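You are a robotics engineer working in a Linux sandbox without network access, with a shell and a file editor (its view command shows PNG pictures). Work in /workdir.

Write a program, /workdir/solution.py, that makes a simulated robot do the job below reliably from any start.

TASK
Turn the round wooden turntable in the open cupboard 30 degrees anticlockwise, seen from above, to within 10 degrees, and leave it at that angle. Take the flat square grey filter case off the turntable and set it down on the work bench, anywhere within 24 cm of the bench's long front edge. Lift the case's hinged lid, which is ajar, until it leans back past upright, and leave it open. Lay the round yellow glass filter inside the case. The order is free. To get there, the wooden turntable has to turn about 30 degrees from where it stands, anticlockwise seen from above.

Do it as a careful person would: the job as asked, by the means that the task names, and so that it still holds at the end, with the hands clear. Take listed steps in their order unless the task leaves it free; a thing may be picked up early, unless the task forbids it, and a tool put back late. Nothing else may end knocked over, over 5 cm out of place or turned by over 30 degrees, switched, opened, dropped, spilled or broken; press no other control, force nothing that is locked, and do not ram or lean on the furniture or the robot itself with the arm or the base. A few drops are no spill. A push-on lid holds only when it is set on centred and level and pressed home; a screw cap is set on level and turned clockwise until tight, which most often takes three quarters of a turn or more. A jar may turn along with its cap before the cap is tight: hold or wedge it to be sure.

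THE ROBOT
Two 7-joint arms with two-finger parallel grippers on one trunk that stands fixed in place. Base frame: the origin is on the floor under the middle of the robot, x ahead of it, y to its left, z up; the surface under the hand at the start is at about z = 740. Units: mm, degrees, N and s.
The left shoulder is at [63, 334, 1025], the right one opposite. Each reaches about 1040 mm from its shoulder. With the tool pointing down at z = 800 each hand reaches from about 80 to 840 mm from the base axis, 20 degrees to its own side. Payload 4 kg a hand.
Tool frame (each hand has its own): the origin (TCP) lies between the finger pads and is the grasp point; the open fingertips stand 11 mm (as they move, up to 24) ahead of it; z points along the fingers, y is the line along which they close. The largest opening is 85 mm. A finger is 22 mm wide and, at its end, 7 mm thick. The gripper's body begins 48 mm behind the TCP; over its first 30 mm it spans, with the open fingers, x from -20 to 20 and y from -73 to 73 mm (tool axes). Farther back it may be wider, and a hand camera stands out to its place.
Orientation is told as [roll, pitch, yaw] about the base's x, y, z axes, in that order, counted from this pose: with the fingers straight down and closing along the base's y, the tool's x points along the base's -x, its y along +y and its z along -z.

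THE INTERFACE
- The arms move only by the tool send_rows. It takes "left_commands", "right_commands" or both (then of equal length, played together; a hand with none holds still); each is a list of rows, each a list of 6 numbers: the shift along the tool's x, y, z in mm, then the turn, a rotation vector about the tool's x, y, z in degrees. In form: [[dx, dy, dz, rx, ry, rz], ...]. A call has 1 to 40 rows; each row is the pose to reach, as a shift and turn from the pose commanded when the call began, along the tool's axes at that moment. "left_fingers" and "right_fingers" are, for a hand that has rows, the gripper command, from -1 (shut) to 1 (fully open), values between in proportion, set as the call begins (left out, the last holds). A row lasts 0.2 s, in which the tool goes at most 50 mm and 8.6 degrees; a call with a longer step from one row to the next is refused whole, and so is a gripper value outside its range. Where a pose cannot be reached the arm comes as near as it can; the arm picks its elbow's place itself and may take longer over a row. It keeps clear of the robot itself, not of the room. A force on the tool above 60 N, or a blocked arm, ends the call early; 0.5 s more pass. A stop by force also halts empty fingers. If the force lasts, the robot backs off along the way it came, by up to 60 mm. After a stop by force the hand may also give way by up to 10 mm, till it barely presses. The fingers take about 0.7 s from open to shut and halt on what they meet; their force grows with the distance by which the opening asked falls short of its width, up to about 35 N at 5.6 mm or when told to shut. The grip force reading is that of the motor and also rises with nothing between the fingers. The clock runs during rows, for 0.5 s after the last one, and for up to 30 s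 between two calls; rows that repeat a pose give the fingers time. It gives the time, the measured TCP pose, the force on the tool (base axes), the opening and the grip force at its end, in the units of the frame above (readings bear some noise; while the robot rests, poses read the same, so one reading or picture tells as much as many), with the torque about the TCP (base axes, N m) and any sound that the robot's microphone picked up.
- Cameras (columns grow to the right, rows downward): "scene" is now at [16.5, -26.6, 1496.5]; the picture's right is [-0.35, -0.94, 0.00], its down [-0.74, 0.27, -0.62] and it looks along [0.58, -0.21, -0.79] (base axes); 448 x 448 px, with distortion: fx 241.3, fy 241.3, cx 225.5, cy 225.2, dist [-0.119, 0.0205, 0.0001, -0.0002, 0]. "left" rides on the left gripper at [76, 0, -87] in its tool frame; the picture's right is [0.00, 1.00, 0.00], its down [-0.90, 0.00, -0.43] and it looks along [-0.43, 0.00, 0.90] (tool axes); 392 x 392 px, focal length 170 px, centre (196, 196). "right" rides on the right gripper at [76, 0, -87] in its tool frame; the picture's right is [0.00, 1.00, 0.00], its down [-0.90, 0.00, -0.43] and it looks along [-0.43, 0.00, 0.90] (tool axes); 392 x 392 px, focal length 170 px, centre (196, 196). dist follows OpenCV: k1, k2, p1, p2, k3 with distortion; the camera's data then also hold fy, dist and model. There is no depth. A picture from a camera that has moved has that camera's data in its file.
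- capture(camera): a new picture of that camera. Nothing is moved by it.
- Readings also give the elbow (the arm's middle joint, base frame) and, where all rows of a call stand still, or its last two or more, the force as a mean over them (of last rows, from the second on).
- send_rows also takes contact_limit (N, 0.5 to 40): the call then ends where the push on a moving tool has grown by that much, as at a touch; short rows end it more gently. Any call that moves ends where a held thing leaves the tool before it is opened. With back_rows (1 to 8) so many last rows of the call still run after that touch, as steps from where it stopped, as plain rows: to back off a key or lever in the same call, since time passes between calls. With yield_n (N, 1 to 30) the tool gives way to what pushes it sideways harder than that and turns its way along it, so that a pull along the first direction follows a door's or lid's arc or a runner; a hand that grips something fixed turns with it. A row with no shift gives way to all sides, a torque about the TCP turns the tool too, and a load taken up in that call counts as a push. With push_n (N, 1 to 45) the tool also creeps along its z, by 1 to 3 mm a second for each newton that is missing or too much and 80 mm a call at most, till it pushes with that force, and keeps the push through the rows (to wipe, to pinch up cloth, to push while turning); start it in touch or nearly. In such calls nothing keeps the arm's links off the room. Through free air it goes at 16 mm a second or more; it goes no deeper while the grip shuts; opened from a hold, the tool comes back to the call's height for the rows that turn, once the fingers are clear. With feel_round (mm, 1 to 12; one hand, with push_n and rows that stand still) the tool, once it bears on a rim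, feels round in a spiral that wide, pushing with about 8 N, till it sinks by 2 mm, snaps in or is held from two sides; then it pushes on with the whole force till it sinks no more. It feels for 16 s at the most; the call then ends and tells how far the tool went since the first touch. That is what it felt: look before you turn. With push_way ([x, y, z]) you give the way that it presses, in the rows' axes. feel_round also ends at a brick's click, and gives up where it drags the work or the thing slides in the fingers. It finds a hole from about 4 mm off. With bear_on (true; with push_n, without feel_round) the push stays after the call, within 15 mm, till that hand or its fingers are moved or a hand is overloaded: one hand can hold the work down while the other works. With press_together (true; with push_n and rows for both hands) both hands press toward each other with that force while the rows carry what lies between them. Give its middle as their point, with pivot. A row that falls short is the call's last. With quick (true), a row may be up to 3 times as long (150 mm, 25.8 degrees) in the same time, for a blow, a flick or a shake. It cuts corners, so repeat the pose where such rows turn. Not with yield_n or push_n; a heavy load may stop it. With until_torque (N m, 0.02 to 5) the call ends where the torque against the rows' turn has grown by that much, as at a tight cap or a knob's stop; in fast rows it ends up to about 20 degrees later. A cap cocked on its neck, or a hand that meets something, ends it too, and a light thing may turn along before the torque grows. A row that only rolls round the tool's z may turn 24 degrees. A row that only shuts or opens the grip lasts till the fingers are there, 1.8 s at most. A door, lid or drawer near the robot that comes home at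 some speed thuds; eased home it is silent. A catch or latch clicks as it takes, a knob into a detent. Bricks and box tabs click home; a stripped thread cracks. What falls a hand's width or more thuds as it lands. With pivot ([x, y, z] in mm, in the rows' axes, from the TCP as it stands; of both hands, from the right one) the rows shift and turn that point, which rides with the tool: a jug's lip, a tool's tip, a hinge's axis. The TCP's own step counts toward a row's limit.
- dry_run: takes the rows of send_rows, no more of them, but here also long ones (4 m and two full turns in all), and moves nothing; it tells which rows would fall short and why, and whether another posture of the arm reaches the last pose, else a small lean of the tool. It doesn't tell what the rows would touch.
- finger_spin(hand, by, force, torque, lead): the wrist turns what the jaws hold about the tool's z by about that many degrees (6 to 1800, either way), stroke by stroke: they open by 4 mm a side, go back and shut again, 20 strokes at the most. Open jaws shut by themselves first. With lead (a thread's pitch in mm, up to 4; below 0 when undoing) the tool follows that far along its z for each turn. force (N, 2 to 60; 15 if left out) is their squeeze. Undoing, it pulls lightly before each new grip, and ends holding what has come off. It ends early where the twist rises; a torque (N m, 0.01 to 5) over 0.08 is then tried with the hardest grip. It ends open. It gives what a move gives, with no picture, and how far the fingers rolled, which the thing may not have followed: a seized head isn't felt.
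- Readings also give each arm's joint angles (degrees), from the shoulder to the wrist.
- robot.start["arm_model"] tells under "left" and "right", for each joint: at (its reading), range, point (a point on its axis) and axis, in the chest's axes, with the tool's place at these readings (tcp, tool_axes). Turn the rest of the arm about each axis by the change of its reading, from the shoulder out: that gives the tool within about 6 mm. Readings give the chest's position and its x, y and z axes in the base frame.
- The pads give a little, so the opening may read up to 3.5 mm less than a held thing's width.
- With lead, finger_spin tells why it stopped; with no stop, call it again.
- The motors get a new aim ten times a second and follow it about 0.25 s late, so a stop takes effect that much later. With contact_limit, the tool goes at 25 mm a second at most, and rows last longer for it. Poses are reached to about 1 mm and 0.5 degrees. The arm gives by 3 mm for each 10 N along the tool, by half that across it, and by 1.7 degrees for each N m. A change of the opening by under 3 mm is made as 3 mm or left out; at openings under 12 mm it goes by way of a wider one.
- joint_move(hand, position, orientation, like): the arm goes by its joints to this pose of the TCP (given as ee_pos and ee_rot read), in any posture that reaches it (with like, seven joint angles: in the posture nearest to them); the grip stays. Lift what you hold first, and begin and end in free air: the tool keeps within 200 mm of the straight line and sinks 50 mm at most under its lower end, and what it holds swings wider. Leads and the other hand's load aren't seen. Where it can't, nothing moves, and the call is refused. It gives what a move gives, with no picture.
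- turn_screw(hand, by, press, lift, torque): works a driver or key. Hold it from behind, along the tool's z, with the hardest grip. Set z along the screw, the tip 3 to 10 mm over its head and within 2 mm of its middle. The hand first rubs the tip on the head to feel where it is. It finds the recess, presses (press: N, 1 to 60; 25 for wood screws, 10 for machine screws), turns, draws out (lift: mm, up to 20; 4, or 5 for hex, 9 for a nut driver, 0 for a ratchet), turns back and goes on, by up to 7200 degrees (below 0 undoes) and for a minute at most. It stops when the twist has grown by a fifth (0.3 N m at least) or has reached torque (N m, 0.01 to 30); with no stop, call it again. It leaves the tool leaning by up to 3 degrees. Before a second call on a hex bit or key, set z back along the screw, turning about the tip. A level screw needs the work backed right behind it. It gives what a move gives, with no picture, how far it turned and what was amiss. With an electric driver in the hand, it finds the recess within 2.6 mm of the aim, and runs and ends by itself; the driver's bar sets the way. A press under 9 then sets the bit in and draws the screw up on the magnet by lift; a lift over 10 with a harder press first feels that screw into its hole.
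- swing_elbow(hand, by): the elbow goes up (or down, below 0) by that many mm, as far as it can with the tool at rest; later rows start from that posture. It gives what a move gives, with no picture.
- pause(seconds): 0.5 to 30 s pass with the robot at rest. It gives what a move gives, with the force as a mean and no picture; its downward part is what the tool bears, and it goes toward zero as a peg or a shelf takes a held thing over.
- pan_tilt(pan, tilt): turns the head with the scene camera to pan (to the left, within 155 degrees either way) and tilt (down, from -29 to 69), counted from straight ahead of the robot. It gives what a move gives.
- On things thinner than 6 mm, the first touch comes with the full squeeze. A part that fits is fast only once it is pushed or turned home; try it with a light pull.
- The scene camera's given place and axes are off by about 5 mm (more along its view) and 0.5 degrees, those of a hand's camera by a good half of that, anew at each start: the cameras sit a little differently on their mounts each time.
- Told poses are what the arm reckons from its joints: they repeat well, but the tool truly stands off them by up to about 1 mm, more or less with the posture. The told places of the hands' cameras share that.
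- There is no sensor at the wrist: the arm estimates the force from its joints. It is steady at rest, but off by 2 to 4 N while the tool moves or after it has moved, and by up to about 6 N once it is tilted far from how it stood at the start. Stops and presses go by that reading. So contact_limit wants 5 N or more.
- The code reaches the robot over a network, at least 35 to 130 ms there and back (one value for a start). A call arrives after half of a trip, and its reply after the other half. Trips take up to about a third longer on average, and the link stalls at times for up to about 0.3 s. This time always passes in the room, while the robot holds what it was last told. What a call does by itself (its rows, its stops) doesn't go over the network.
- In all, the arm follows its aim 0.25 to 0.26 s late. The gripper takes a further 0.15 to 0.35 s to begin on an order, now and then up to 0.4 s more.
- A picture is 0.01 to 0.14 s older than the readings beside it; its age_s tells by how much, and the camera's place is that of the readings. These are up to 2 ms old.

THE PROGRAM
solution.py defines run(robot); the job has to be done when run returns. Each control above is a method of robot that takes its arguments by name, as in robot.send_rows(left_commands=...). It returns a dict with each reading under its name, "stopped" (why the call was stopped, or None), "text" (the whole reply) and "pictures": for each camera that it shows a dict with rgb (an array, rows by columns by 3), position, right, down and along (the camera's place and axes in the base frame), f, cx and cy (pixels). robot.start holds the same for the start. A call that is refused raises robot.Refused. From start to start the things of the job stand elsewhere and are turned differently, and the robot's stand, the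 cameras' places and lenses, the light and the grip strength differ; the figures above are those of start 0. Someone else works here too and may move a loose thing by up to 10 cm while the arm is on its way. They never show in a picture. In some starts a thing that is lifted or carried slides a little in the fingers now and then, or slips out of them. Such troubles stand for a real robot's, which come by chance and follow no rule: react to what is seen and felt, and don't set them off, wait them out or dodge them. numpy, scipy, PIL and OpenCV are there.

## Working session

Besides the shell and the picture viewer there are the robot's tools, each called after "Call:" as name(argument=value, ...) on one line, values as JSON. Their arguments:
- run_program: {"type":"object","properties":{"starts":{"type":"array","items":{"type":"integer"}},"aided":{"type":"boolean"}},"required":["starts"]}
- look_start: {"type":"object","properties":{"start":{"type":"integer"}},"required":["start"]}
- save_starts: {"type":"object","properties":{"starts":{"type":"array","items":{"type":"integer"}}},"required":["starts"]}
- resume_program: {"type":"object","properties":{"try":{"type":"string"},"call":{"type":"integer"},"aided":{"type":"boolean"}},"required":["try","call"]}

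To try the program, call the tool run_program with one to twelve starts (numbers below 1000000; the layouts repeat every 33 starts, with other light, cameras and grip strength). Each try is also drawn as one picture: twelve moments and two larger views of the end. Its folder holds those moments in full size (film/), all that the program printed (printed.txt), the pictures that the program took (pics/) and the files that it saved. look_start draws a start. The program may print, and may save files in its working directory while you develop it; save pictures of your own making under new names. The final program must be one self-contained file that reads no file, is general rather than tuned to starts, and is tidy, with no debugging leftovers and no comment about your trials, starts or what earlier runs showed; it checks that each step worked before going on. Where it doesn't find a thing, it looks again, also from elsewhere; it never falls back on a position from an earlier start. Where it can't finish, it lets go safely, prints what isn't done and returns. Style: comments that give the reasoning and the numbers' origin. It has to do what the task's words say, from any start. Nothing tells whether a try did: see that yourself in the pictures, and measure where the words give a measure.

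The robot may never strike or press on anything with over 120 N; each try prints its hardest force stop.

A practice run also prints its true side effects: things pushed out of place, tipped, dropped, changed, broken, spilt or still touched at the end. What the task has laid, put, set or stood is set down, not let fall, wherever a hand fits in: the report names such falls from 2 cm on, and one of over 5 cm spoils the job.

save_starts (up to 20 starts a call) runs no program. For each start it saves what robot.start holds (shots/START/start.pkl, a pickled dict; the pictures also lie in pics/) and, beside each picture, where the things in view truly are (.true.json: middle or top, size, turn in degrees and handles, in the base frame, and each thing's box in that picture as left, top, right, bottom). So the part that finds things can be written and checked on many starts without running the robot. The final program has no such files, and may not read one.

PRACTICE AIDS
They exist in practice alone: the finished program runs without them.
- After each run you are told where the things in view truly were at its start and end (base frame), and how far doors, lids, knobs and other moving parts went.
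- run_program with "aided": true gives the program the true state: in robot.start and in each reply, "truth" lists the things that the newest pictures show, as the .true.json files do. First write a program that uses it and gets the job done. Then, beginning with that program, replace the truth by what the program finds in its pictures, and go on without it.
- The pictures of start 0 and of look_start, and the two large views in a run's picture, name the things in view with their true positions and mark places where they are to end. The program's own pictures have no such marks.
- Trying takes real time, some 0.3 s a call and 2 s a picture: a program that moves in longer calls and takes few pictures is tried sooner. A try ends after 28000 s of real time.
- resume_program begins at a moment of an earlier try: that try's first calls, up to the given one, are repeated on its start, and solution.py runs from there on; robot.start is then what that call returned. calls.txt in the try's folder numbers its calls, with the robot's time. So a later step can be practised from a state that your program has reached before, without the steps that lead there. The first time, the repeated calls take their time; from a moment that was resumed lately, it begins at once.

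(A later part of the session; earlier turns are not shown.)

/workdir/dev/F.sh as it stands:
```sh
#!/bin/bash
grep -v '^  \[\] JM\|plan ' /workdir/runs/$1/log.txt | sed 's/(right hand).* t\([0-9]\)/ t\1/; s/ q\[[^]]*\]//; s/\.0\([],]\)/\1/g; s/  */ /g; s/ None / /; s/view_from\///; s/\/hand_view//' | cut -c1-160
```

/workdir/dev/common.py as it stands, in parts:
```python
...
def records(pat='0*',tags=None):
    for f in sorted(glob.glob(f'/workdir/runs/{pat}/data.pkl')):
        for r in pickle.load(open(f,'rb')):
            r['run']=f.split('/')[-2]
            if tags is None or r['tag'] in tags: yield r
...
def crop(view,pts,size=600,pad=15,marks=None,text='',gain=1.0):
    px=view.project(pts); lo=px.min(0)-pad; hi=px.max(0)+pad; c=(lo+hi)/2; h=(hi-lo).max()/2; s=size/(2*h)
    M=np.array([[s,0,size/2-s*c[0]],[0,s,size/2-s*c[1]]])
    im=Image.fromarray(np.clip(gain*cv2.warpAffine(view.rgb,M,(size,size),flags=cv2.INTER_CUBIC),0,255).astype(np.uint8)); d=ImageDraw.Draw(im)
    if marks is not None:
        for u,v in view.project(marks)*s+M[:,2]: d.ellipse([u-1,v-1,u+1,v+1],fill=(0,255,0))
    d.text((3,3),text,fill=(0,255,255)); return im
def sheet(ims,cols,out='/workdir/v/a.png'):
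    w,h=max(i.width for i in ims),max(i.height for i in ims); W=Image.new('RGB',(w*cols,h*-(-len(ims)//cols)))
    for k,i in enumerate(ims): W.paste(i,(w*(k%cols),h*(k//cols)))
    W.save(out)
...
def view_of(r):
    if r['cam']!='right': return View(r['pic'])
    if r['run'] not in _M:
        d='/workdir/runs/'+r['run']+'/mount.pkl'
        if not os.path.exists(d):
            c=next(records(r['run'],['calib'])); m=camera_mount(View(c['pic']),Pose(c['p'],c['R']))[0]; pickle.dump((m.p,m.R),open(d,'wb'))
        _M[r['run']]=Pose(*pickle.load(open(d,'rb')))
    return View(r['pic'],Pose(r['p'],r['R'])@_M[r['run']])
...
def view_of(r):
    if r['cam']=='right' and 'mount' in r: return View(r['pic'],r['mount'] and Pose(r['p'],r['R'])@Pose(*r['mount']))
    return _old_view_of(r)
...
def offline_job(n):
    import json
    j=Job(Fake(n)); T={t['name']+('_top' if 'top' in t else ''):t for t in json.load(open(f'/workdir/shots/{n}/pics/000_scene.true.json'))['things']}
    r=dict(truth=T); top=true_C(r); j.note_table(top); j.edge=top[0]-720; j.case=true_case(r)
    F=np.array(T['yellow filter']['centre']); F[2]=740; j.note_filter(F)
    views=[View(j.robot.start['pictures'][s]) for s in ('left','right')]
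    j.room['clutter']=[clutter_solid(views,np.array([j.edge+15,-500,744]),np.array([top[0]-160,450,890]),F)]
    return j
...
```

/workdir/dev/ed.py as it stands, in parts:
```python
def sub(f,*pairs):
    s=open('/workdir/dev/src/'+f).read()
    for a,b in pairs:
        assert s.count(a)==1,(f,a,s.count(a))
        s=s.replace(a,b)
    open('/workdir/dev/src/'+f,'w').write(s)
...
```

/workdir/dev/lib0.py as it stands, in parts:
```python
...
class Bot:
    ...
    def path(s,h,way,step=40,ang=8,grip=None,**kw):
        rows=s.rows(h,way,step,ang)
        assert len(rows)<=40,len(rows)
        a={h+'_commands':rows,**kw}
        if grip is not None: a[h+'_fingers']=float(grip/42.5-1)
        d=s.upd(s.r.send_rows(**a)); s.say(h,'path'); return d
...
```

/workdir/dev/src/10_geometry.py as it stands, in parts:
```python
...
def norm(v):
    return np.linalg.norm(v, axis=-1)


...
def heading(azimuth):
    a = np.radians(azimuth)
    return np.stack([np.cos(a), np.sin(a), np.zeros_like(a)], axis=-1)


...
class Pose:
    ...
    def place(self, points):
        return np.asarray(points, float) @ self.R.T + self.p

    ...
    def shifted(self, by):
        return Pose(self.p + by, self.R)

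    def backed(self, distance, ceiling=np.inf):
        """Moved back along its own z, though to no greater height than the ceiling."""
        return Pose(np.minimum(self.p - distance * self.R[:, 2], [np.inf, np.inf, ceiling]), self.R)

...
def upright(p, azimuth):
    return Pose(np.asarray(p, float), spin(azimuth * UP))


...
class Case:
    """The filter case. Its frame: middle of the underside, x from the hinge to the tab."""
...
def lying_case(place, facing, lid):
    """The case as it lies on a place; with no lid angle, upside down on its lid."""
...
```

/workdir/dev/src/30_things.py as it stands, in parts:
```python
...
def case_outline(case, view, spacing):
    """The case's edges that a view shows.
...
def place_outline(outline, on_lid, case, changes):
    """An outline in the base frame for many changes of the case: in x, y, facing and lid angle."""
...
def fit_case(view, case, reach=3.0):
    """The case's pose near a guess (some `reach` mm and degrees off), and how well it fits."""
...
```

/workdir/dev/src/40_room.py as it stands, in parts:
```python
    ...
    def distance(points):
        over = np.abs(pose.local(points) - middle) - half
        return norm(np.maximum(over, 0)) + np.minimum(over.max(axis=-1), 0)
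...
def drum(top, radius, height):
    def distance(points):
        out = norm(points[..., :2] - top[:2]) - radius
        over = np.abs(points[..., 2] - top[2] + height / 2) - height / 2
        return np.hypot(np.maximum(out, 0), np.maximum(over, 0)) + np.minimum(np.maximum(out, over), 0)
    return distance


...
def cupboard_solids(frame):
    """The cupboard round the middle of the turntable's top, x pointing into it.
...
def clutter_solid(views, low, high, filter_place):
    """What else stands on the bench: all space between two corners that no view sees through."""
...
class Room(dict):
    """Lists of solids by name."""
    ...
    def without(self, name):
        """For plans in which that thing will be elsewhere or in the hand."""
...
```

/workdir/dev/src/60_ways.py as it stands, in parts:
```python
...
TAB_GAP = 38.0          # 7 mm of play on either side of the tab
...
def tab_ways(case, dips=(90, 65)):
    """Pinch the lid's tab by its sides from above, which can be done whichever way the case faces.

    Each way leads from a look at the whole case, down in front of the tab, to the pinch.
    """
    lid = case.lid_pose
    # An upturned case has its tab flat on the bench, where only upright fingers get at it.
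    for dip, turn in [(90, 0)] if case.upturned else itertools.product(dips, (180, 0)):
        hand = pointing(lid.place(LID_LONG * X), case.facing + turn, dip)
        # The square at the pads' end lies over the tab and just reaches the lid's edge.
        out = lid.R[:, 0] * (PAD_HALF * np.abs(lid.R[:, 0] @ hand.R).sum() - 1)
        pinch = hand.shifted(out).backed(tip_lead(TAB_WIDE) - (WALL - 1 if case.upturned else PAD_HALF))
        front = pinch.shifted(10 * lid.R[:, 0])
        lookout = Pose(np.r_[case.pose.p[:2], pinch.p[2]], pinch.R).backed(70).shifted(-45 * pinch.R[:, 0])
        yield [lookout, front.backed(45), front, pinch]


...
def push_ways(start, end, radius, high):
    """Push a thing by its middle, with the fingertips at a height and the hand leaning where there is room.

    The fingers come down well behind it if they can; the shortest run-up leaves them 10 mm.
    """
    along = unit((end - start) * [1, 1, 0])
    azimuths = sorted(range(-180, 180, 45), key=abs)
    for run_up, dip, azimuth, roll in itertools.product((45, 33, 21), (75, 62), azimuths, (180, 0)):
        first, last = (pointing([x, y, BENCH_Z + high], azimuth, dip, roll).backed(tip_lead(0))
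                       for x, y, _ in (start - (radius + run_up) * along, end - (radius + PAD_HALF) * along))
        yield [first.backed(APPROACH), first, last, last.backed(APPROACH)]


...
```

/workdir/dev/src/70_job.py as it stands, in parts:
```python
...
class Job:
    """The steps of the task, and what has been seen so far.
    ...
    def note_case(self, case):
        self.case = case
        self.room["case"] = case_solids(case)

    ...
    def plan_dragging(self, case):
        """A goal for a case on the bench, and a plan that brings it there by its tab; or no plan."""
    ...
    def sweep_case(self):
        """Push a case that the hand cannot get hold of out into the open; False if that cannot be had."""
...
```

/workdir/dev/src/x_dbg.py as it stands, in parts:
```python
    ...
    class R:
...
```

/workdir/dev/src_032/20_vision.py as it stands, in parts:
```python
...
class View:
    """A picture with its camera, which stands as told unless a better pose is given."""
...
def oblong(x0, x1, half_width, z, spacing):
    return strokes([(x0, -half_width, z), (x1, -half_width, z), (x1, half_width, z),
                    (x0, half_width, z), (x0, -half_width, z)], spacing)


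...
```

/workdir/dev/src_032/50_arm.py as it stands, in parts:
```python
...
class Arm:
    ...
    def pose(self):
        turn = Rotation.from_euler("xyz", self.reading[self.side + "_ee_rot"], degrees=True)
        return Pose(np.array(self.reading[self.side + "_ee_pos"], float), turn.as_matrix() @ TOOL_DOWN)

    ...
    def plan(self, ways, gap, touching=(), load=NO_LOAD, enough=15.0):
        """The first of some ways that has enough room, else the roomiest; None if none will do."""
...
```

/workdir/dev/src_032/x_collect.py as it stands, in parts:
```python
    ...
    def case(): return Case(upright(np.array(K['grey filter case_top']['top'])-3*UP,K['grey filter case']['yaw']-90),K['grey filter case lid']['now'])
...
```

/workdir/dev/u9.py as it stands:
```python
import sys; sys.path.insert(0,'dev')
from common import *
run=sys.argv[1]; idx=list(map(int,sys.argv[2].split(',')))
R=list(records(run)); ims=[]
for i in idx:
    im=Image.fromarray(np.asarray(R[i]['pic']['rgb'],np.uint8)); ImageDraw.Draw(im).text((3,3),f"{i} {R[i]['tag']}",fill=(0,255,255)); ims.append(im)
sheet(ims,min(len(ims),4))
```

Call:
run_program(starts=[7,14,16,3], aided=true)

```text
start 7: the program ran to its end; ended at 261 s after 117 calls; force stops 0; side effects: none; picture: runs/035_start7/film.png
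truly, at the start (base frame, mm): wooden turntable middle [910.0, -240.0, 973.0], turned to -0.0 degrees (shut 0.0, open 360.0); grey filter case middle [834.0, -135.0, 990.0], turned -135.0 degrees; bench front strip top [315.0, -50.0, 740.0], turned -90.0 degrees; grey filter case lid middle [838.0, -138.0, 1020.0], turned to 24.6 degrees (shut 0.0, open 125.0); yellow filter middle [346.0, 39.0, 743.0], turned 44.0 degrees; grey filter case top [835.0, -135.0, 986.0], turned -135.0 degrees; wide-angle lens front cap middle [482.0, 18.0, 841.0], turned -70.0 degrees; wide-angle lens focus ring middle [482.0, 18.0, 804.0], turned to 0.0 degrees (shut 0.0, open 120.0); wide-angle lens middle [482.0, 18.0, 792.0], turned -70.0 degrees; reportage lens front cap middle [572.0, -50.0, 829.0], turned -82.0 degrees; ultra-wide lens front cap middle [480.0, -120.0, 799.0], turned -115.0 degrees
truly, at the end (base frame, mm): wooden turntable middle [910.0, -240.0, 973.0], turned to 29.5 degrees (shut 0.0, open 360.0); grey filter case middle [352.0, -258.0, 747.0], turned 180.0 degrees; bench front strip top [315.0, -50.0, 740.0], turned -90.0 degrees; grey filter case lid middle [352.0, -331.0, 797.0], turned to 118.4 degrees (shut 0.0, open 125.0); yellow filter middle [341.0, -253.0, 747.0], turned 140.0 degrees; grey filter case top [352.0, -259.0, 743.0], turned 180.0 degrees; ultra-wide lens front cap middle [480.0, -120.0, 799.0], turned -115.0 degrees; ultra-wide lens focus ring middle [480.0, -120.0, 787.0], turned to 0.0 degrees (shut 0.0, open 120.0); ultra-wide lens middle [480.0, -120.0, 771.0], turned -115.0 degrees; ultra-wide lens aperture ring middle [480.0, -120.0, 760.0], turned to 0.0 degrees (shut 0.0, open 51.0); wide-angle lens front cap middle [482.0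, 18.0, 841.0], turned -70.0 degrees; reportage lens front cap middle [572.0, -50.0, 829.0], turned -82.0 degrees; wide-angle lens focus ring middle [482.0, 18.0, 804.0], turned to 0.0 degrees (shut 0.0, open 120.0); wide-angle lens middle [482.0, 18.0, 792.0], turned -70.0 degrees; reportage lens focus ring middle [572.0, -50.0, 799.0], turned to 0.0 degrees (shut 0.0, open 120.0); reportage lens middle [572.0, -50.0, 786.0], turned -82.0 degrees
truly, parts that move: wooden turntable turns from 0 (shut) to 360 (open) degrees: -0 at the start, -0 to 29.5 on the way, 29.5 at the end; grey filter case lid turns from 0 (shut) to 125 (open) degrees: 24.6 at the start, 24.2 to 118.5 on the way, 118.4 at the end; wide-angle lens focus ring turns from 0 (shut) to 120 (open) degrees: 0 at the start, 0 to 0 on the way, 0 at the end; cupboard wing latch turns from 0 (shut) to 90 (open) degrees: 90 at the start, 90 to 90 on the way, 90 at the end; right cupboard door turns from 0 (shut) to 128 (open) degrees: 128 at the start, 128 to 128 on the way, 128 at the end; portrait lens focus ring turns from 0 (shut) to 120 (open) degrees: 0 at the start, 0 to 0 on the way, 0 at the end; ultra-wide lens focus ring turns from 0 (shut) to 120 (open) degrees: 0 at the start, 0 to 0 on the way, 0 at the end; telephoto lens aperture ring turns from 0 (shut) to 51 (open) degrees: 0 at the start, 0 to 0 on the way, 0 at the end
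FDROP [ 7.6 42.8 50.1]
laying the filter in the case: injected filter loss
laying the filter in the case: the filter lay where it could not be gripped, and was pushed
Done: turntable at 30 degrees, lid at 119 degrees.

start 14: the program ran to its end; ended at 213 s after 83 calls; force stops 0; side effects: filter case tipped; filter case was dropped, not set down; grey filter case was let fall 22 cm into its place; picture: runs/035_start14/film.png
truly, at the start (base frame, mm): wooden turntable middle [910.0, -190.0, 973.0], turned to -0.0 degrees (shut 0.0, open 360.0); grey filter case middle [822.0, -103.0, 990.0], turned -81.0 degrees; bench front strip top [315.0, 0.0, 740.0], turned -90.0 degrees; grey filter case lid middle [827.0, -103.0, 1020.0], turned to 24.6 degrees (shut 0.0, open 125.0); yellow filter middle [327.0, 82.0, 743.0], turned -137.0 degrees; grey filter case top [823.0, -103.0, 986.0], turned -81.0 degrees; wide-angle lens front cap middle [482.0, 68.0, 841.0], turned -70.0 degrees; wide-angle lens focus ring middle [482.0, 68.0, 804.0], turned to 0.0 degrees (shut 0.0, open 120.0); wide-angle lens middle [482.0, 68.0, 792.0], turned -70.0 degrees; cupboard wing latch middle [540.0, -545.0, 1172.0], turned to 90.0 degrees (shut 0.0, open 90.0); reportage lens front cap middle [572.0, 0.0, 829.0], turned -82.0 degrees; ultra-wide lens front cap middle [480.0, -70.0, 799.0], turned -115.0 degrees
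truly, at the end (base frame, mm): wooden turntable middle [910.0, -190.0, 973.0], turned to 29.0 degrees (shut 0.0, open 360.0); grey filter case middle [601.0, -86.0, 754.0], turned -170.0 degrees; bench front strip top [315.0, 0.0, 740.0], turned -90.0 degrees; grey filter case lid middle [601.0, -87.0, 742.0], turned to 2.6 degrees (shut 0.0, open 125.0); yellow filter middle [327.0, 82.0, 743.0], turned -137.0 degrees; grey filter case top [601.0, -85.0, 758.0], turned -170.0 degrees; ultra-wide lens front cap middle [480.0, -70.0, 799.0], turned -115.0 degrees; ultra-wide lens focus ring middle [480.0, -70.0, 787.0], turned to 0.0 degrees (shut 0.0, open 120.0); ultra-wide lens middle [480.0, -70.0, 771.0], turned -115.0 degrees; ultra-wide lens aperture ring middle [480.0, -70.0, 760.0], turned to 0.0 degrees (shut 0.0, open 51.0); right cupboard door middle [646.0, -455.0, 990.0], turned to 128.0 degrees (shut 0.0, open 128.0); wide-angle lens front cap middle [482.0, 68.0, 841.0], turned -70.0 degrees; reportage lens front cap middle [572.0, 0.0, 829.0], turned -82.0 degrees; wide-angle lens focus ring middle [482.0, 68.0, 804.0], turned to 0.0 degrees (shut 0.0, open 120.0); reportage lens focus ring middle [572.0, 0.0, 799.0], turned to 0.0 degrees (shut 0.0, open 120.0); wide-angle lens middle [482.0, 68.0, 792.0], turned -70.0 degrees
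truly, parts that move: wooden turntable turns from 0 (shut) to 360 (open) degrees: -0 at the start, -0 to 29 on the way, 29 at the end; grey filter case lid turns from 0 (shut) to 125 (open) degrees: 24.6 at the start, 2.6 to 24.6 on the way, 2.6 at the end; wide-angle lens focus ring turns from 0 (shut) to 120 (open) degrees: 0 at the start, 0 to 0 on the way, 0 at the end; cupboard wing latch turns from 0 (shut) to 90 (open) degrees: 90 at the start, 90 to 90 on the way, 90 at the end; right cupboard door turns from 0 (shut) to 128 (open) degrees: 128 at the start, 128 to 128 on the way, 128 at the end; telephoto lens aperture ring turns from 0 (shut) to 51 (open) degrees: 0 at the start, 0 to 0 on the way, 0 at the end; ultra-wide lens focus ring turns from 0 (shut) to 120 (open) degrees: 0 at the start, 0 to 0 on the way, 0 at the end; telephoto lens focus ring turns from 0 (shut) to 120 (open) degrees: 0 at the start, 0 to 0 on the way, 0 at the end
setting the case on the bench: stopped in row 7 (right hand): the held thing left the tool; the commanded pose is now the measured one
setting the case on the bench: the case lies upside down
setting the case on the bench: the case lies upside down
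setting the case on the bench: the case lies upside down
setting the case on the bench: the case lies upside down
setting the case on the bench: the case lies upside down
Not done: setting the case on the bench, opening the lid, laying the filter in the case

start 16: the program ran to its end; ended at 421 s after 193 calls; force stops 0; side effects: none; picture: runs/035_start16/film.png
truly, at the start (base frame, mm): wooden turntable middle [910.0, -190.0, 973.0], turned to -0.0 degrees (shut 0.0, open 360.0); grey filter case middle [832.0, -114.0, 990.0], turned 45.0 degrees; bench front strip top [315.0, 0.0, 740.0], turned -90.0 degrees; grey filter case lid middle [828.0, -110.0, 1020.0], turned to 24.6 degrees (shut 0.0, open 125.0); yellow filter middle [360.0, 55.0, 743.0], turned -128.0 degrees; grey filter case top [831.0, -113.0, 986.0], turned 45.0 degrees; wide-angle lens front cap middle [482.0, 68.0, 841.0], turned -70.0 degrees; wide-angle lens focus ring middle [482.0, 68.0, 804.0], turned to 0.0 degrees (shut 0.0, open 120.0); wide-angle lens middle [482.0, 68.0, 792.0], turned -70.0 degrees
truly, at the end (base frame, mm): wooden turntable middle [910.0, -190.0, 973.0], turned to 28.5 degrees (shut 0.0, open 360.0); grey filter case middle [357.0, -259.0, 747.0], turned 179.0 degrees; bench front strip top [315.0, 0.0, 740.0], turned -90.0 degrees; grey filter case lid middle [356.0, -332.0, 798.0], turned to 117.8 degrees (shut 0.0, open 125.0); yellow filter middle [357.0, -261.0, 747.0], turned -89.0 degrees; grey filter case top [357.0, -260.0, 743.0], turned 179.0 degrees; ultra-wide lens front cap middle [480.0, -70.0, 799.0], turned -115.0 degrees; ultra-wide lens focus ring middle [480.0, -70.0, 787.0], turned to 0.0 degrees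 (shut 0.0, open 120.0); ultra-wide lens middle [480.0, -70.0, 771.0], turned -115.0 degrees; ultra-wide lens aperture ring middle [480.0, -70.0, 760.0], turned to 0.0 degrees (shut 0.0, open 51.0); right cupboard door middle [646.0, -455.0, 990.0], turned to 128.0 degrees (shut 0.0, open 128.0); wide-angle lens front cap middle [482.0, 68.0, 841.0], turned -70.0 degrees; reportage lens front cap middle [572.0, 0.0, 829.0], turned -82.0 degrees; wide-angle lens focus ring middle [482.0, 68.0, 804.0], turned to 0.0 degrees (shut 0.0, open 120.0); reportage lens focus ring middle [572.0, 0.0, 799.0], turned to 0.0 degrees (shut 0.0, open 120.0); wide-angle lens middle [482.0, 68.0, 792.0], turned -70.0 degrees
truly, parts that move: wooden turntable turns from 0 (shut) to 360 (open) degrees: -0 at the start, -14.1 to 28.5 on the way, 28.5 at the end; grey filter case lid turns from 0 (shut) to 125 (open) degrees: 24.6 at the start, 11.1 to 117.9 on the way, 117.8 at the end; wide-angle lens focus ring turns from 0 (shut) to 120 (open) degrees: 0 at the start, 0 to 0 on the way, 0 at the end; right cupboard door turns from 0 (shut) to 128 (open) degrees: 128 at the start, 128 to 128 on the way, 128 at the end; cupboard wing latch turns from 0 (shut) to 90 (open) degrees: 90 at the start, 90 to 90 on the way, 90 at the end; ultra-wide lens focus ring turns from 0 (shut) to 120 (open) degrees: 0 at the start, 0 to 0 on the way, 0 at the end; telephoto lens aperture ring turns from 0 (shut) to 51 (open) degrees: 0 at the start, 0 to 0 on the way, 0 at the end; macro lens aperture ring turns from 0 (shut) to 60 (open) degrees: 0 at the start, 0 to 0 on the way, 0 at the end
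setting the case on the bench: stopped in row 16 (right hand): the held thing left the tool; the commanded pose is now the measured one
FDROP [ 57.  -26.2  50.1]
laying the filter in the case: injected filter loss
laying the filter in the case: the filter lay where it could not be gripped, and was pushed
Done: turntable at 28 degrees, lid at 123 degrees.

start 3: the program ran to its end; ended at 244 s after 106 calls; force stops 0; side effects: none; picture: runs/035_start3/film.png
truly, at the start (base frame, mm): wooden turntable middle [960.0, -190.0, 973.0], turned to -0.0 degrees (shut 0.0, open 360.0); grey filter case middle [884.0, -85.0, 990.0], turned -135.0 degrees; bench front strip top [365.0, 0.0, 740.0], turned -90.0 degrees; grey filter case lid middle [888.0, -88.0, 1020.0], turned to 24.6 degrees (shut 0.0, open 125.0); yellow filter middle [336.0, 115.0, 743.0], turned -27.0 degrees; grey filter case top [885.0, -85.0, 986.0], turned -135.0 degrees; wide-angle lens front cap middle [532.0, 68.0, 841.0], turned -70.0 degrees; wide-angle lens focus ring middle [532.0, 68.0, 804.0], turned to 0.0 degrees (shut 0.0, open 120.0); wide-angle lens middle [532.0, 68.0, 792.0], turned -70.0 degrees
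truly, at the end (base frame, mm): wooden turntable middle [960.0, -190.0, 973.0], turned to 29.6 degrees (shut 0.0, open 360.0); grey filter case middle [404.0, -257.0, 747.0], turned 180.0 degrees; bench front strip top [365.0, 0.0, 740.0], turned -90.0 degrees; grey filter case lid middle [404.0, -330.0, 798.0], turned to 118.0 degrees (shut 0.0, open 125.0); yellow filter middle [416.0, -250.0, 747.0], turned -28.0 degrees; grey filter case top [404.0, -258.0, 743.0], turned 180.0 degrees; ultra-wide lens front cap middle [530.0, -70.0, 799.0], turned -115.0 degrees; ultra-wide lens focus ring middle [530.0, -70.0, 787.0], turned to 0.0 degrees (shut 0.0, open 120.0); ultra-wide lens middle [530.0, -70.0, 771.0], turned -115.0 degrees; ultra-wide lens aperture ring middle [530.0, -70.0, 760.0], turned to 0.0 degrees (shut 0.0, open 51.0); right cupboard door middle [696.0, -455.0, 990.0], turned to 128.0 degrees (shut 0.0, open 128.0); wide-angle lens front cap middle [532.0, 68.0, 841.0], turned -70.0 degrees; reportage lens front cap middle [622.0, 0.0, 829.0], turned -82.0 degrees; wide-angle lens focus ring middle [532.0, 68.0, 804.0], turned to 0.0 degrees (shut 0.0, open 120.0); reportage lens focus ring middle [622.0, 0.0, 799.0], turned to 0.0 degrees (shut 0.0, open 120.0); wide-angle lens middle [532.0, 68.0, 792.0], turned -70.0 degrees
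truly, parts that move: wooden turntable turns from 0 (shut) to 360 (open) degrees: -0 at the start, -0 to 29.6 on the way, 29.6 at the end; grey filter case lid turns from 0 (shut) to 125 (open) degrees: 24.6 at the start, 24.2 to 118.3 on the way, 118 at the end; wide-angle lens focus ring turns from 0 (shut) to 120 (open) degrees: 0 at the start, 0 to 0 on the way, 0 at the end; cupboard wing latch turns from 0 (shut) to 90 (open) degrees: 90 at the start, 90 to 90 on the way, 90 at the end; right cupboard door turns from 0 (shut) to 128 (open) degrees: 128 at the start, 128 to 128 on the way, 128 at the end; telephoto lens aperture ring turns from 0 (shut) to 51 (open) degrees: 0 at the start, 0 to 0 on the way, 0 at the end; portrait lens focus ring turns from 0 (shut) to 120 (open) degrees: 0 at the start, 0 to 0 on the way, 0 at the end; telephoto lens focus ring turns from 0 (shut) to 120 (open) degrees: 0 at the start, 0 to 0 on the way, 0 at the end
FDROP [ 11.2 -19.7  50.1]
laying the filter in the case: injected filter loss
laying the filter in the case: the filter lay where it could not be gripped, and was pushed
Done: turntable at 29 degrees, lid at 121 degrees.
```

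```bash
cd /workdir; dev/F.sh 035_start14 | sed 's/\[\[9[^]]*\], [0-9.]*\]//' | cut -c1-135 | sed -n '/plan_carrying/,$p' | head -42; python dev/u9.py 035_start14 7,8,9
```

```text
 [12] plan_carrying Case([ 346.4 -260. 740. ] f105.0 l25.0) Plan([ 607.1 -189.6 1030.8] z[ 0.7 0.5 -0.5] sp12) 
 [12] feel t59.6 [ 657.3 -170.5 1072.7] gap 14.0 F[-0.8, 0.2, -1] 
 [12] travel t67.0 [ 606.8 -189.8 1030.8] gap 14.0 F[2.7, 0.7, 1.1] 
 [12] feel t68.6 [ 675.5 -189.4 1030.9] gap 14.0 F[-1.2, 0.8, 1.2] 
PIC 4 take_case/cc2/confirm_case  [[791, -157, 990], -52, 0] [24.6] [[327, 82, 743], 0]
 [12] fit_case Case([ 792.3 -155.6 983. ] f-142.1 l25.1) 0.83 
 [12] feel t71.1 [ 706. -165.2 1030. ] gap 14.0 F[0.1, 1.3, -0.3] 
PIC 5 take_case/cc2/confirm_case  [[791, -157, 990], -52, 0] [24.6] [[327, 82, 743], 0]
 [12] fit_case Case([ 791.9 -155.3 983. ] f-142.4 l25.0) 0.77 
 [12] feel t73.8 [ 736.3 -140.5 1009.6] gap 14.0 F[-0.1, 1.1, 0.5] 
PIC 6 take_case/cc2/confirm_case  [[791, -157, 990], -52, 0] [24.6] [[327, 82, 743], 0]
 [12] fit_case Case([ 792.6 -156. 983. ] f-142.3 l25.1) 0.72 
 [12] feel t75.3 [ 736.4 -140.8 1009.6] gap 2.9 F[-0.4, 1.3, 0.7] 
 [12] feel t76.5 [ 736.7 -141. 1024.9] gap 2.9 F[1, -0.2, -0.7] 
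 [12] feel stopped in row 7 t78.5 [ 615.1 -141.8 1024.1] gap 0.0 F[0.8, 0.7, 0.2] 
 [12] feel t79.8 [ 615. -141.9 1024. ] gap 14.0 F[0.6, 0.9, 0.4] 
 [12] feel t81.4 [ 563.3 -181.9 1031.2] gap 14.0 F[1.3, 2.5, 1] 
setting the case on the bench: stopped in row 7 (right hand): the held thing left the tool; the commanded pose is now the measured one
 [13] feel t83.2 [ 562.8 -181.4 1031. ] gap 85.2 F[0.9, 0.5, 1] 
 [13] travel t89.0 [ 566.8 -160.8 829.4] gap 85.2 F[-0.7, 0.6, 0.2] 
PIC 7 find_case/look_for_case  [[605, -86, 754], -168, 177] [2.6] [[327, 82, 743], 0]
 [16] search_case Case([604.4 -86.2 740. ] f-78.2 l2.2) 0.44 
 [31] search_case Case([603.9 -85.3 760.2] f-78.2 l2.6) 0.63 
 [31] travel t115.7 [ 562.4 -181.2 829.6] gap 85.2 F[1.3, 1.3, 0.2] 
PIC 8 find_case/look_for_case  [[605, -86, 754], -168, 177] [2.6] [[327, 82, 743], 0]
 [35] search_case Case([603.6 -85. 760.2] f-78.7 l2.6) 0.72 
 [43] feel t129.1 [ 562.6 -181.2 829.8] gap 38.4 F[1.3, 1.3, 0.2] 
 [43] travel t139.6 [559.4 -94.1 834.8] gap 38.4 F[-1.9, -1.8, -0.1] 
PIC 9 straighten_case/cc2/confirm_case  [[605, -86, 754], -168, 177] [2.6] [[327, 82, 743], 0]
 [44] fit_case Case([604.4 -86.7 760.2] f10.9 l2.6) 0.71 
 [44] feel t141.5 [670.7 -73.8 810.9] gap 38.4 F[-2.9, -2.2, -0.7] 
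 [44] feel t144.1 [671.1 -74.4 765.1] gap 38.4 F[-1.1, -1.4, 0.7] 
 [44] feel t145.4 [661.3 -75.7 765.4] gap 38.4 F[-0.3, -1.1, -0.9] 
 [44] feel stopped in row 2 t146.8 [660.8 -75.5 762.6] gap 38.4 F[0.2, -1.7, 1.3] 
 [44] lower -2.67 
 [44] feel t148.1 [661. -75.7 763.9] gap 0.0 F[-0.6, 0, 1.6] 
 [44] feel t149.5 [660.8 -75.8 762.9] gap 38.0 F[-1.4, -0.4, -0.9] 
 [44] feel t151.1 [661.1 -75.6 838.1] gap 38.0 F[-1.6, -0.5, -1.3] 
 [53] travel t163.0 [559.4 -93.8 835.5] gap 38.0 F[-0.2, -0.6, -2] 
PIC 10 straighten_case/cc2/confirm_case  [[603, -86, 754], -169, 177] [2.6] [[327, 82, 743], 0]
 [54] fit_case Case([602.5 -86.6 760.2] f10.0 l2.6) 0.70 
 [54] feel t164.8 [669.4 -74.6 809.5] gap 38.0 F[-2.2, -1.3, 0] 
```

View /workdir/v/a.png

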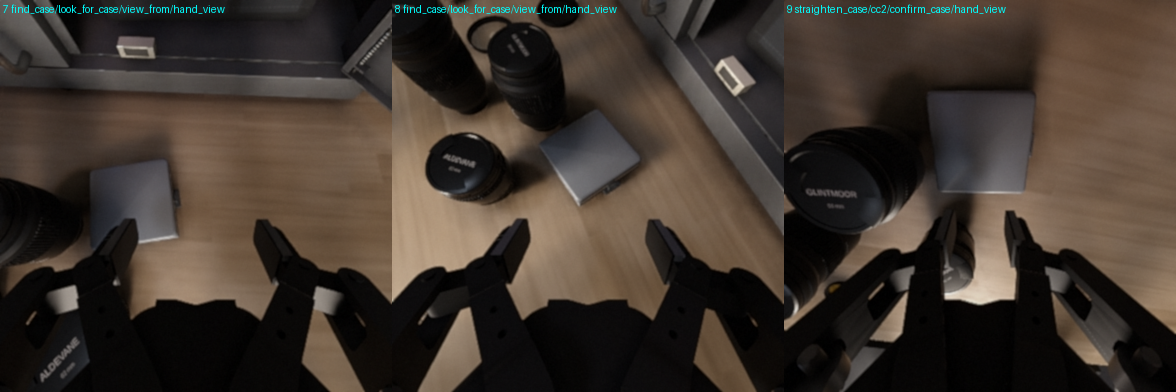

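```bash
cd /workdir && cat > dev/t_cover.py <<'E'
import os; os.environ['OMP_NUM_THREADS']=os.environ['OPENBLAS_NUM_THREADS']='1'
exec(open('/workdir/dev/common.py').read())
from multiprocessing import Pool
def job():
    j=offline_job(14); views=[View(j.robot.start['pictures'][s]) for s in ('left','right')]+[View(next(records('035_start14'))['pic'])]
    j.room['clutter']=[clutter_solid(views,np.array([j.edge+15,-650,744]),np.array([750,450,890]),j.filter)]
    return j
J=job(); rg=np.random.default_rng(1); C=[]
true=Room(a=[drum(np.array([x,y,840.]),r,100) for x,y,r in ((482,68,38),(480,-70,36),(572,0,37))]+cupboard_solids(upright(J.top,0)))
while len(C)<90:
    c=lying_case([rg.uniform(500,720),rg.normal(-150,95),740],rg.uniform(-180,180),None if rg.random()<.4 else rg.choice([2.8,10,17,25,35,60]))
    if true.distance(c.pose.place(oblong(-47,53,47,7,8)[:,0])).min()>1 and true.distance(c.pose.p[None])>40: C.append(c)
def one(k):
    c=C[k]; j=J; j.note_case(c); t=time.time(); j.arm.travel=lambda p:None; j.arm.feel=j.arm.withdraw=lambda *a,**k:None; s=''
    for _ in range(3):
        with j.room.without('case'):
            W=list(tab_ways(j.case)); s+=f'a{sum(bool(j.arm.plan([w],TAB_GAP,["bench"])) for w in W)}/{sum(bool(j.arm.plan([w[1:]],TAB_GAP,["bench"])) for w in W)} '
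            if j.plan_dragging(j.case)[1]: s+='OK'; break
        if not j.sweep_case(): s+='FAIL'; break
        s+=f'sweep{(j.case.pose.p-c.pose.p)[:2].round()} '
    else: s+='FAIL'
    return f"{k} {c.pose.p[:2].round()} f{c.facing:.0f} {'U' if c.upturned else c.lid} {s} {time.time()-t:.0f}s"
if __name__=='__main__':
  with Pool(2) as p: L=p.map(one,[int(a) for a in sys.argv[1:]] or range(len(C)),1)
  print('\n'.join(l for l in L if 'FAIL' in l or 'sweep' in l)); print('fail',sum('FAIL' in l for l in L),'sweep ok',sum('sweep' in l and 'OK' in l for l in L),'of',len(L))
E
time python dev/t_cover.py
```

```text
1 [ 673. -196.] f-17 U a0/0 sweep[-104.  -60.] a1/1 OK 1s
5 [702. -87.] f10 17.0 a0/0 sweep[ -31. -116.] a0/0 sweep[ -89. -131.] a2/2 OK 2s
6 [ 640. -267.] f33 U a0/0 sweep[-116.  -31.] a1/1 OK 1s
7 [ 685. -159.] f4 2.8 a0/0 sweep[-85. -85.] a2/2 OK 1s
9 [ 689. -152.] f-10 U a0/0 sweep[-85. -85.] a0/0 sweep[-189. -145.] a1/1 OK 1s
10 [ 695. -192.] f-92 60.0 a0/0 FAIL 4s
11 [683. -67.] f117 U a0/0 sweep[   0. -120.] a0/1 sweep[-104. -180.] a1/1 OK 10s
12 [ 582. -108.] f69 U a0/0 FAIL 1s
23 [ 686. -235.] f-39 U a0/0 sweep[-104.  -60.] a0/0 sweep[-220.  -91.] a1/1 OK 1s
30 [567. 123.] f126 2.8 a1/2 FAIL 4s
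31 [ 677. -142.] f-49 17.0 a0/0 sweep[ -60. -104.] a2/2 OK 1s
35 [ 709. -182.] f4 U a0/0 sweep[ -60. -104.] a0/0 sweep[-180. -104.] a1/1 OK 2s
50 [ 627. -166.] f121 U a0/0 sweep[ -60. -104.] a1/1 OK 9s
57 [ 614. -255.] f15 U a0/0 sweep[-104.  -60.] a1/1 OK 1s
59 [ 610. -111.] f120 U a0/0 sweep[ -60. -104.] a0/0 sweep[-145. -189.] a1/1 OK 8s
66 [ 642. -128.] f76 U a0/0 sweep[ -31. -116.] a1/1 OK 1s
69 [ 691. -181.] f65 17.0 a0/0 sweep[-85. -85.] a4/4 OK 2s
70 [655. -64.] f5 U a0/0 FAIL 1s
78 [ 700. -108.] f-145 U a0/1 sweep[-85. -85.] a1/1 OK 2s
80 [694. -55.] f22 2.8 a0/0 sweep[ -31. -116.] a0/0 sweep[-116. -201.] a3/3 OK 2s
83 [ 569. -148.] f89 U a0/0 sweep[   0. -120.] a1/1 OK 2s
fail 4 sweep ok 17 of 90
real	1m25.151s
user	2m47.400s
sys	0m0.147s
```

```bash
cd /workdir && cat > /tmp/e.py <<'E'
import sys; sys.path.insert(0,'dev')
from ed import *
sub('60_ways.py',('.backed(70).shifted(-45','.backed(115).shifted(-40'),
('''    Each way leads from a look at the whole case, down in front of the tab, to the pinch.
''','''    Each way leads from a look at the whole case, with the fingers higher than a lens is tall,
    down in front of the tab and to the pinch.
'''))
E
python /tmp/e.py; sed -i 's/^def one(k):/C+=[lying_case([604,-85,740],-78,None),lying_case([660,-31,740],63,10)]\ndef one(k):/' dev/t_cover.py; python dev/t_cover.py | grep -i 'fail'
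```

```text
10 [ 695. -192.] f-92 60.0 a0/0 FAIL 4s
12 [ 582. -108.] f69 U a0/0 FAIL 1s
30 [567. 123.] f126 2.8 a2/2 FAIL 4s
70 [655. -64.] f5 U a0/0 FAIL 1s
91 [660. -31.] f63 10 a0/0 FAIL 0s
fail 5 sweep ok 17 of 92
```

```bash
cd /workdir && sed -i 's/(45, 33, 21), (75, 62), azimuths/(45, 33, 21), (75, 62, 48), azimuths/' dev/src/60_ways.py; python dev/t_cover.py 10 12 70 91 5 9 80; grep -n . runs/035_start14/calls.txt | grep -B1 -A1 ' 81\.4'; cat > /tmp/x.py <<'E'
Job.set_table=lambda j:None
E
python dev/mkresume.py 035_start14 14 670 -157 /tmp/x.py
```

```text
10 [ 695. -192.] f-92 60.0 a0/0 sweep[-30.  52.] a3/4 OK 5s
12 [ 582. -108.] f69 U a0/0 FAIL 1s
70 [655. -64.] f5 U a0/0 FAIL 1s
91 [660. -31.] f63 10 a0/0 FAIL 1s
5 [702. -87.] f10 17.0 a0/0 sweep[ -31. -116.] a0/0 sweep[-116. -201.] a3/3 OK 2s
9 [ 689. -152.] f-10 U a0/0 sweep[-85. -85.] a0/0 sweep[-189. -145.] a1/1 OK 2s
80 [694. -55.] f22 2.8 a0/0 sweep[ -31. -116.] a0/0 sweep[-116. -201.] a3/3 OK 2s
fail 3 sweep ok 4 of 7
37:37 79.8 s send_rows
38:38 81.4 s send_rows
39:39 83.2 s send_rows
ATTR? pop
ATTR? get
1732 solution.py
```

Call:
resume_program(try="035_start14", call=38, aided=true)

```text
start 14: the program ran to its end; ended at 338 s after 107 calls; force stops 0; side effects: none; picture: runs/036_start14/film.png
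truly, at the start (base frame, mm): wooden turntable middle [910.0, -190.0, 973.0], turned to -0.0 degrees (shut 0.0, open 360.0); grey filter case middle [822.0, -103.0, 990.0], turned -81.0 degrees; bench front strip top [315.0, 0.0, 740.0], turned -90.0 degrees; grey filter case lid middle [827.0, -103.0, 1020.0], turned to 24.6 degrees (shut 0.0, open 125.0); yellow filter middle [327.0, 82.0, 743.0], turned -137.0 degrees; grey filter case top [823.0, -103.0, 986.0], turned -81.0 degrees; wide-angle lens front cap middle [482.0, 68.0, 841.0], turned -70.0 degrees; wide-angle lens focus ring middle [482.0, 68.0, 804.0], turned to 0.0 degrees (shut 0.0, open 120.0); wide-angle lens middle [482.0, 68.0, 792.0], turned -70.0 degrees; cupboard wing latch middle [540.0, -545.0, 1172.0], turned to 90.0 degrees (shut 0.0, open 90.0); reportage lens front cap middle [572.0, 0.0, 829.0], turned -82.0 degrees; ultra-wide lens front cap middle [480.0, -70.0, 799.0], turned -115.0 degrees
truly, at the end (base frame, mm): wooden turntable middle [910.0, -190.0, 973.0], turned to 29.0 degrees (shut 0.0, open 360.0); grey filter case middle [354.0, -259.0, 747.0], turned -179.0 degrees; bench front strip top [315.0, 0.0, 740.0], turned -90.0 degrees; grey filter case lid middle [355.0, -332.0, 798.0], turned to 117.8 degrees (shut 0.0, open 125.0); yellow filter middle [356.0, -251.0, 747.0], turned -129.0 degrees; grey filter case top [354.0, -260.0, 743.0], turned -179.0 degrees; ultra-wide lens front cap middle [480.0, -70.0, 799.0], turned -115.0 degrees; ultra-wide lens focus ring middle [480.0, -70.0, 787.0], turned to 0.0 degrees (shut 0.0, open 120.0); ultra-wide lens middle [480.0, -70.0, 771.0], turned -115.0 degrees; ultra-wide lens aperture ring middle [480.0, -70.0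, 760.0], turned to 0.0 degrees (shut 0.0, open 51.0); right cupboard door middle [646.0, -455.0, 990.0], turned to 128.0 degrees (shut 0.0, open 128.0); wide-angle lens front cap middle [482.0, 68.0, 841.0], turned -70.0 degrees; reportage lens front cap middle [572.0, 0.0, 829.0], turned -82.0 degrees; wide-angle lens focus ring middle [482.0, 68.0, 804.0], turned to 0.0 degrees (shut 0.0, open 120.0); reportage lens focus ring middle [572.0, 0.0, 799.0], turned to 0.0 degrees (shut 0.0, open 120.0); wide-angle lens middle [482.0, 68.0, 792.0], turned -70.0 degrees
truly, parts that move: wooden turntable turns from 0 (shut) to 360 (open) degrees: -0 at the start, -0 to 29 on the way, 29 at the end; grey filter case lid turns from 0 (shut) to 125 (open) degrees: 24.6 at the start, 2.6 to 118.2 on the way, 117.8 at the end; wide-angle lens focus ring turns from 0 (shut) to 120 (open) degrees: 0 at the start, 0 to 0 on the way, 0 at the end; cupboard wing latch turns from 0 (shut) to 90 (open) degrees: 90 at the start, 90 to 90 on the way, 90 at the end; right cupboard door turns from 0 (shut) to 128 (open) degrees: 128 at the start, 128 to 128 on the way, 128 at the end; telephoto lens aperture ring turns from 0 (shut) to 51 (open) degrees: 0 at the start, 0 to 0 on the way, 0 at the end; ultra-wide lens focus ring turns from 0 (shut) to 120 (open) degrees: 0 at the start, 0 to 0 on the way, 0 at the end; telephoto lens focus ring turns from 0 (shut) to 120 (open) degrees: 0 at the start, 0 to 0 on the way, 0 at the end
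True
laying the filter in the case: stopped in row 6 (right hand): the held thing left the tool; the commanded pose is now the measured one
Done: turntable at 30 degrees, lid at 123 degrees.
```

```bash
cd /workdir && dev/F.sh 036_start14 | sed 's/\[\[9[^]]*\], [0-9.]*\]//' | cut -c1-135 | tail -42; grep -h -A1 'open_lid/cc2' runs/03[56]*/log.txt | grep fit_case
```

```text
PIC 12 find_case/look_for_case  [[354, -259, 747], -180, 0] [117.8] [[327, 82, 743], 0]
 [61] search_case Case([ 355.9 -257.2 740. ] f89.7 l118.9) 0.68 
PIC 13 attempt/lay_filter/spot_filter_at_case  [[354, -259, 747], -180, 0] [117.8] [[327, 82, 743], 0]
 [62] find_filter [ 221.9 -391.2 743. ] 0.00 
 [62] find_filter [ 161.9 -451.2 740. ] 0.00 
PIC 14 find_filter/<genexpr>/views/head_views  [[354, -259, 747], -180, 0] [117.8] [[327, 82, 743], 0]
 [62] find_filter [334.7 83.3 743. ] 0.77 
 [62] find_filter [336.7 84.3 740. ] 0.75 
 [62] travel t301.3 [337.2 84.9 860.1] gap 85.2 F[-1.4, -1.9, -2] 
PIC 15 attempt/lay_filter/reach_filter  [[354, -259, 747], -180, 0] [117.8] [[327, 82, 743], 0]
 [62] find_filter [327.7 82.3 743. ] 0.82 
 [62] find_filter [328.7 82.3 740. ] 0.79 
 [62] travel t302.4 [328.7 82.3 860. ] gap 85.2 F[0.4, -2.4, -0.4] 
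PIC 16 attempt/lay_filter/reach_filter  [[354, -259, 747], -180, 0] [117.8] [[327, 82, 743], 0]
 [62] find_filter [327.7 82.3 743. ] 0.81 
 [62] find_filter [328.7 83.3 740. ] 0.78 
 [62] feel t305.9 [328.6 82.3 790. ] gap 85.2 F[-1.2, -1.2, -0.1] 
PIC 17 attempt/lay_filter/take_filter  [[354, -259, 747], -180, 0] [117.8] [[327, 82, 743], 0]
 [62] find_filter [327.7 81.3 743. ] 0.90 
 [62] find_filter [328.7 82.3 740. ] 0.85 
 [62] feel t307.7 [329.1 82.4 760.4] gap 85.2 F[-2, -1.2, -0.1] 
PIC 18 attempt/lay_filter/take_filter  [[354, -259, 747], -180, 0] [117.8] [[327, 82, 743], 0]
 [62] find_filter [326.7 80.3 743. ] 0.94 
 [62] find_filter [327.7 82.3 740. ] 0.88 
 [62] feel t309.7 [329.1 82.5 760.6] gap 62.4 F[-2.1, -1.1, 0] 
 [63] feel t311.1 [329. 82.3 790.4] gap 62.4 F[-2.5, -1.3, -0.9] 
 [63] feel t314.7 [ 414.9 -196.9 788.5] gap 62.4 F[-2.7, 0.3, -2] 
PIC 19 attempt/lay_filter/place_filter  [[354, -259, 747], -180, 0] [117.8] [[414, -198, 771], 0]
 [65] search_case Case([ 355. -261. 740.] f89.9 l117.9) 0.75 
 [65] feel stopped in row 6 t319.0 [ 355.2 -261.6 790. ] gap 51.6 F[-2.4, 0.5, -2.4] 
 [65] feel t320.6 [ 355. -261.6 790. ] gap 69.9 F[-2.7, -0.3, -2.1] 
 [65] feel t322.4 [ 354.4 -262.4 890.3] gap 69.9 F[-2.5, 0.4, -1.8] 
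laying the filter in the case: stopped in row 6 (right hand): the held thing left the tool; the commanded pose is now the measured one
 [65] feel t323.6 [ 354.4 -262.4 890. ] gap 85.2 F[-3.2, -0.2, -1.6] 
 [65] travel t328.3 [ 295.6 -175.4 829.9] gap 85.2 F[-2.6, -2.1, -2] 
PIC 20 find_case/look_for_case  [[354, -259, 747], -179, 0] [117.8] [[356, -251, 747], 0]
 [69] search_case Case([ 355.8 -257.6 740. ] f90.6 l123.4) 0.77 
PIC 21 attempt/lay_filter/spot_filter_at_case  [[354, -259, 747], -179, 0] [117.8] [[356, -251, 747], 0]
 [69] find_filter [ 357.8 -251.6 743. ] 0.90 
 [69] find_filter [ 357.8 -251.6 743. ] 0.90 
 [69] travel t338.1 [ 319.8 -250. 1020.4] gap 85.2 F[-1.3, -0.3, -2.4] 
Done: turntable at 30 degrees, lid at 123 degrees.
  [65] fit_case Case([ 356.9 -263.4  740. ] f88.2 l32.2) 0.78 
  [65] fit_case Case([ 357.5 -260.9  740. ] f88.6 l33.7) 0.74 
  [21] fit_case Case([ 406.1 -260.5  740. ] f89.2 l24.7) 0.84 
  [21] fit_case Case([ 404.6 -259.4  740. ] f89.3 l25.0) 0.66 
  [21] fit_case Case([ 353.2 -259.5  740. ] f90.3 l24.8) 0.84 
  [22] fit_case Case([ 353.1 -258.5  740. ] f90.1 l24.9) 0.66 
  [53] fit_case Case([ 355.4 -263.7  740. ] f90.2 l26.5) 0.67 
  [53] fit_case Case([ 354.9 -264.   740. ] f90.2 l26.6) 0.60 
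```

```bash
cd /workdir && cat > dev/u23.py <<'E'
import sys; sys.path.insert(0,'dev')
from common import *
import re
rg=np.random.default_rng(0); ims=[]
for d in sorted(d for p in sys.argv[1:] for d in glob.glob('runs/'+p)):
    run=d.split('/')[-1]; R=list(records(run)); L=open(d+'/log.txt').read().split('\n'); c=None
    for k,l in enumerate(L):
        m=re.search(r'search_case Case\(\[([^]]*)\] f([-\d.]+) l([-\d.]+)\)',l)
        if m: c=Case(upright(np.array(m[1].split(),float),float(m[2])),float(m[3]))
        if l.startswith('PIC') and 'open_lid/cc2' in l:
            i=int(l.split()[1]); v=view_of(R[i]); cc,fit=fit_case(v,c); F=[]
            o,ol,_=case_outline(cc,v,4); P=place_outline(o,ol,cc,np.zeros((1,4)))[0][0]; ims.append(crop(v,P,300,30,P,f'{run} {fit:.2f}'))
            p0=v.pose
            for _ in range(25):
                v.pose=p0.shifted(rg.uniform(20,80)*heading(rg.uniform(0,360))); c2,f2=fit_case(v,c); F.append(f2*(norm(c2.pose.p-c.pose.p)<8))
            print(run,i,round(fit,2),(cc.pose.p-c.pose.p).round(1),np.sort(F)[-5:])
sheet(ims[1::2],4)
E
python dev/u23.py '03[56]*'
```

```text
035_start16 19 0.78 [-0.3 -2.   0. ] [0.   0.   0.   0.25 0.27]
035_start16 20 0.74 [0.3 0.5 0. ] [0.   0.   0.   0.   0.13]
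035_start3 10 0.84 [ 1.7 -0.1  0. ] [0.   0.   0.   0.29 0.54]
035_start3 11 0.66 [0.3 1.  0. ] [0.   0.   0.18 0.19 0.26]
035_start7 10 0.84 [0.5 0.1 0. ] [0.   0.   0.   0.   0.41]
035_start7 11 0.66 [0.4 1.1 0. ] [0.17 0.19 0.2  0.24 0.28]
036_start14 9 0.67 [ 4.1 -2.   0. ] [0.   0.   0.   0.17 0.24]
036_start14 10 0.6 [ 3.5 -2.3  0. ] [0.35 0.37 0.37 0.38 0.42]
```

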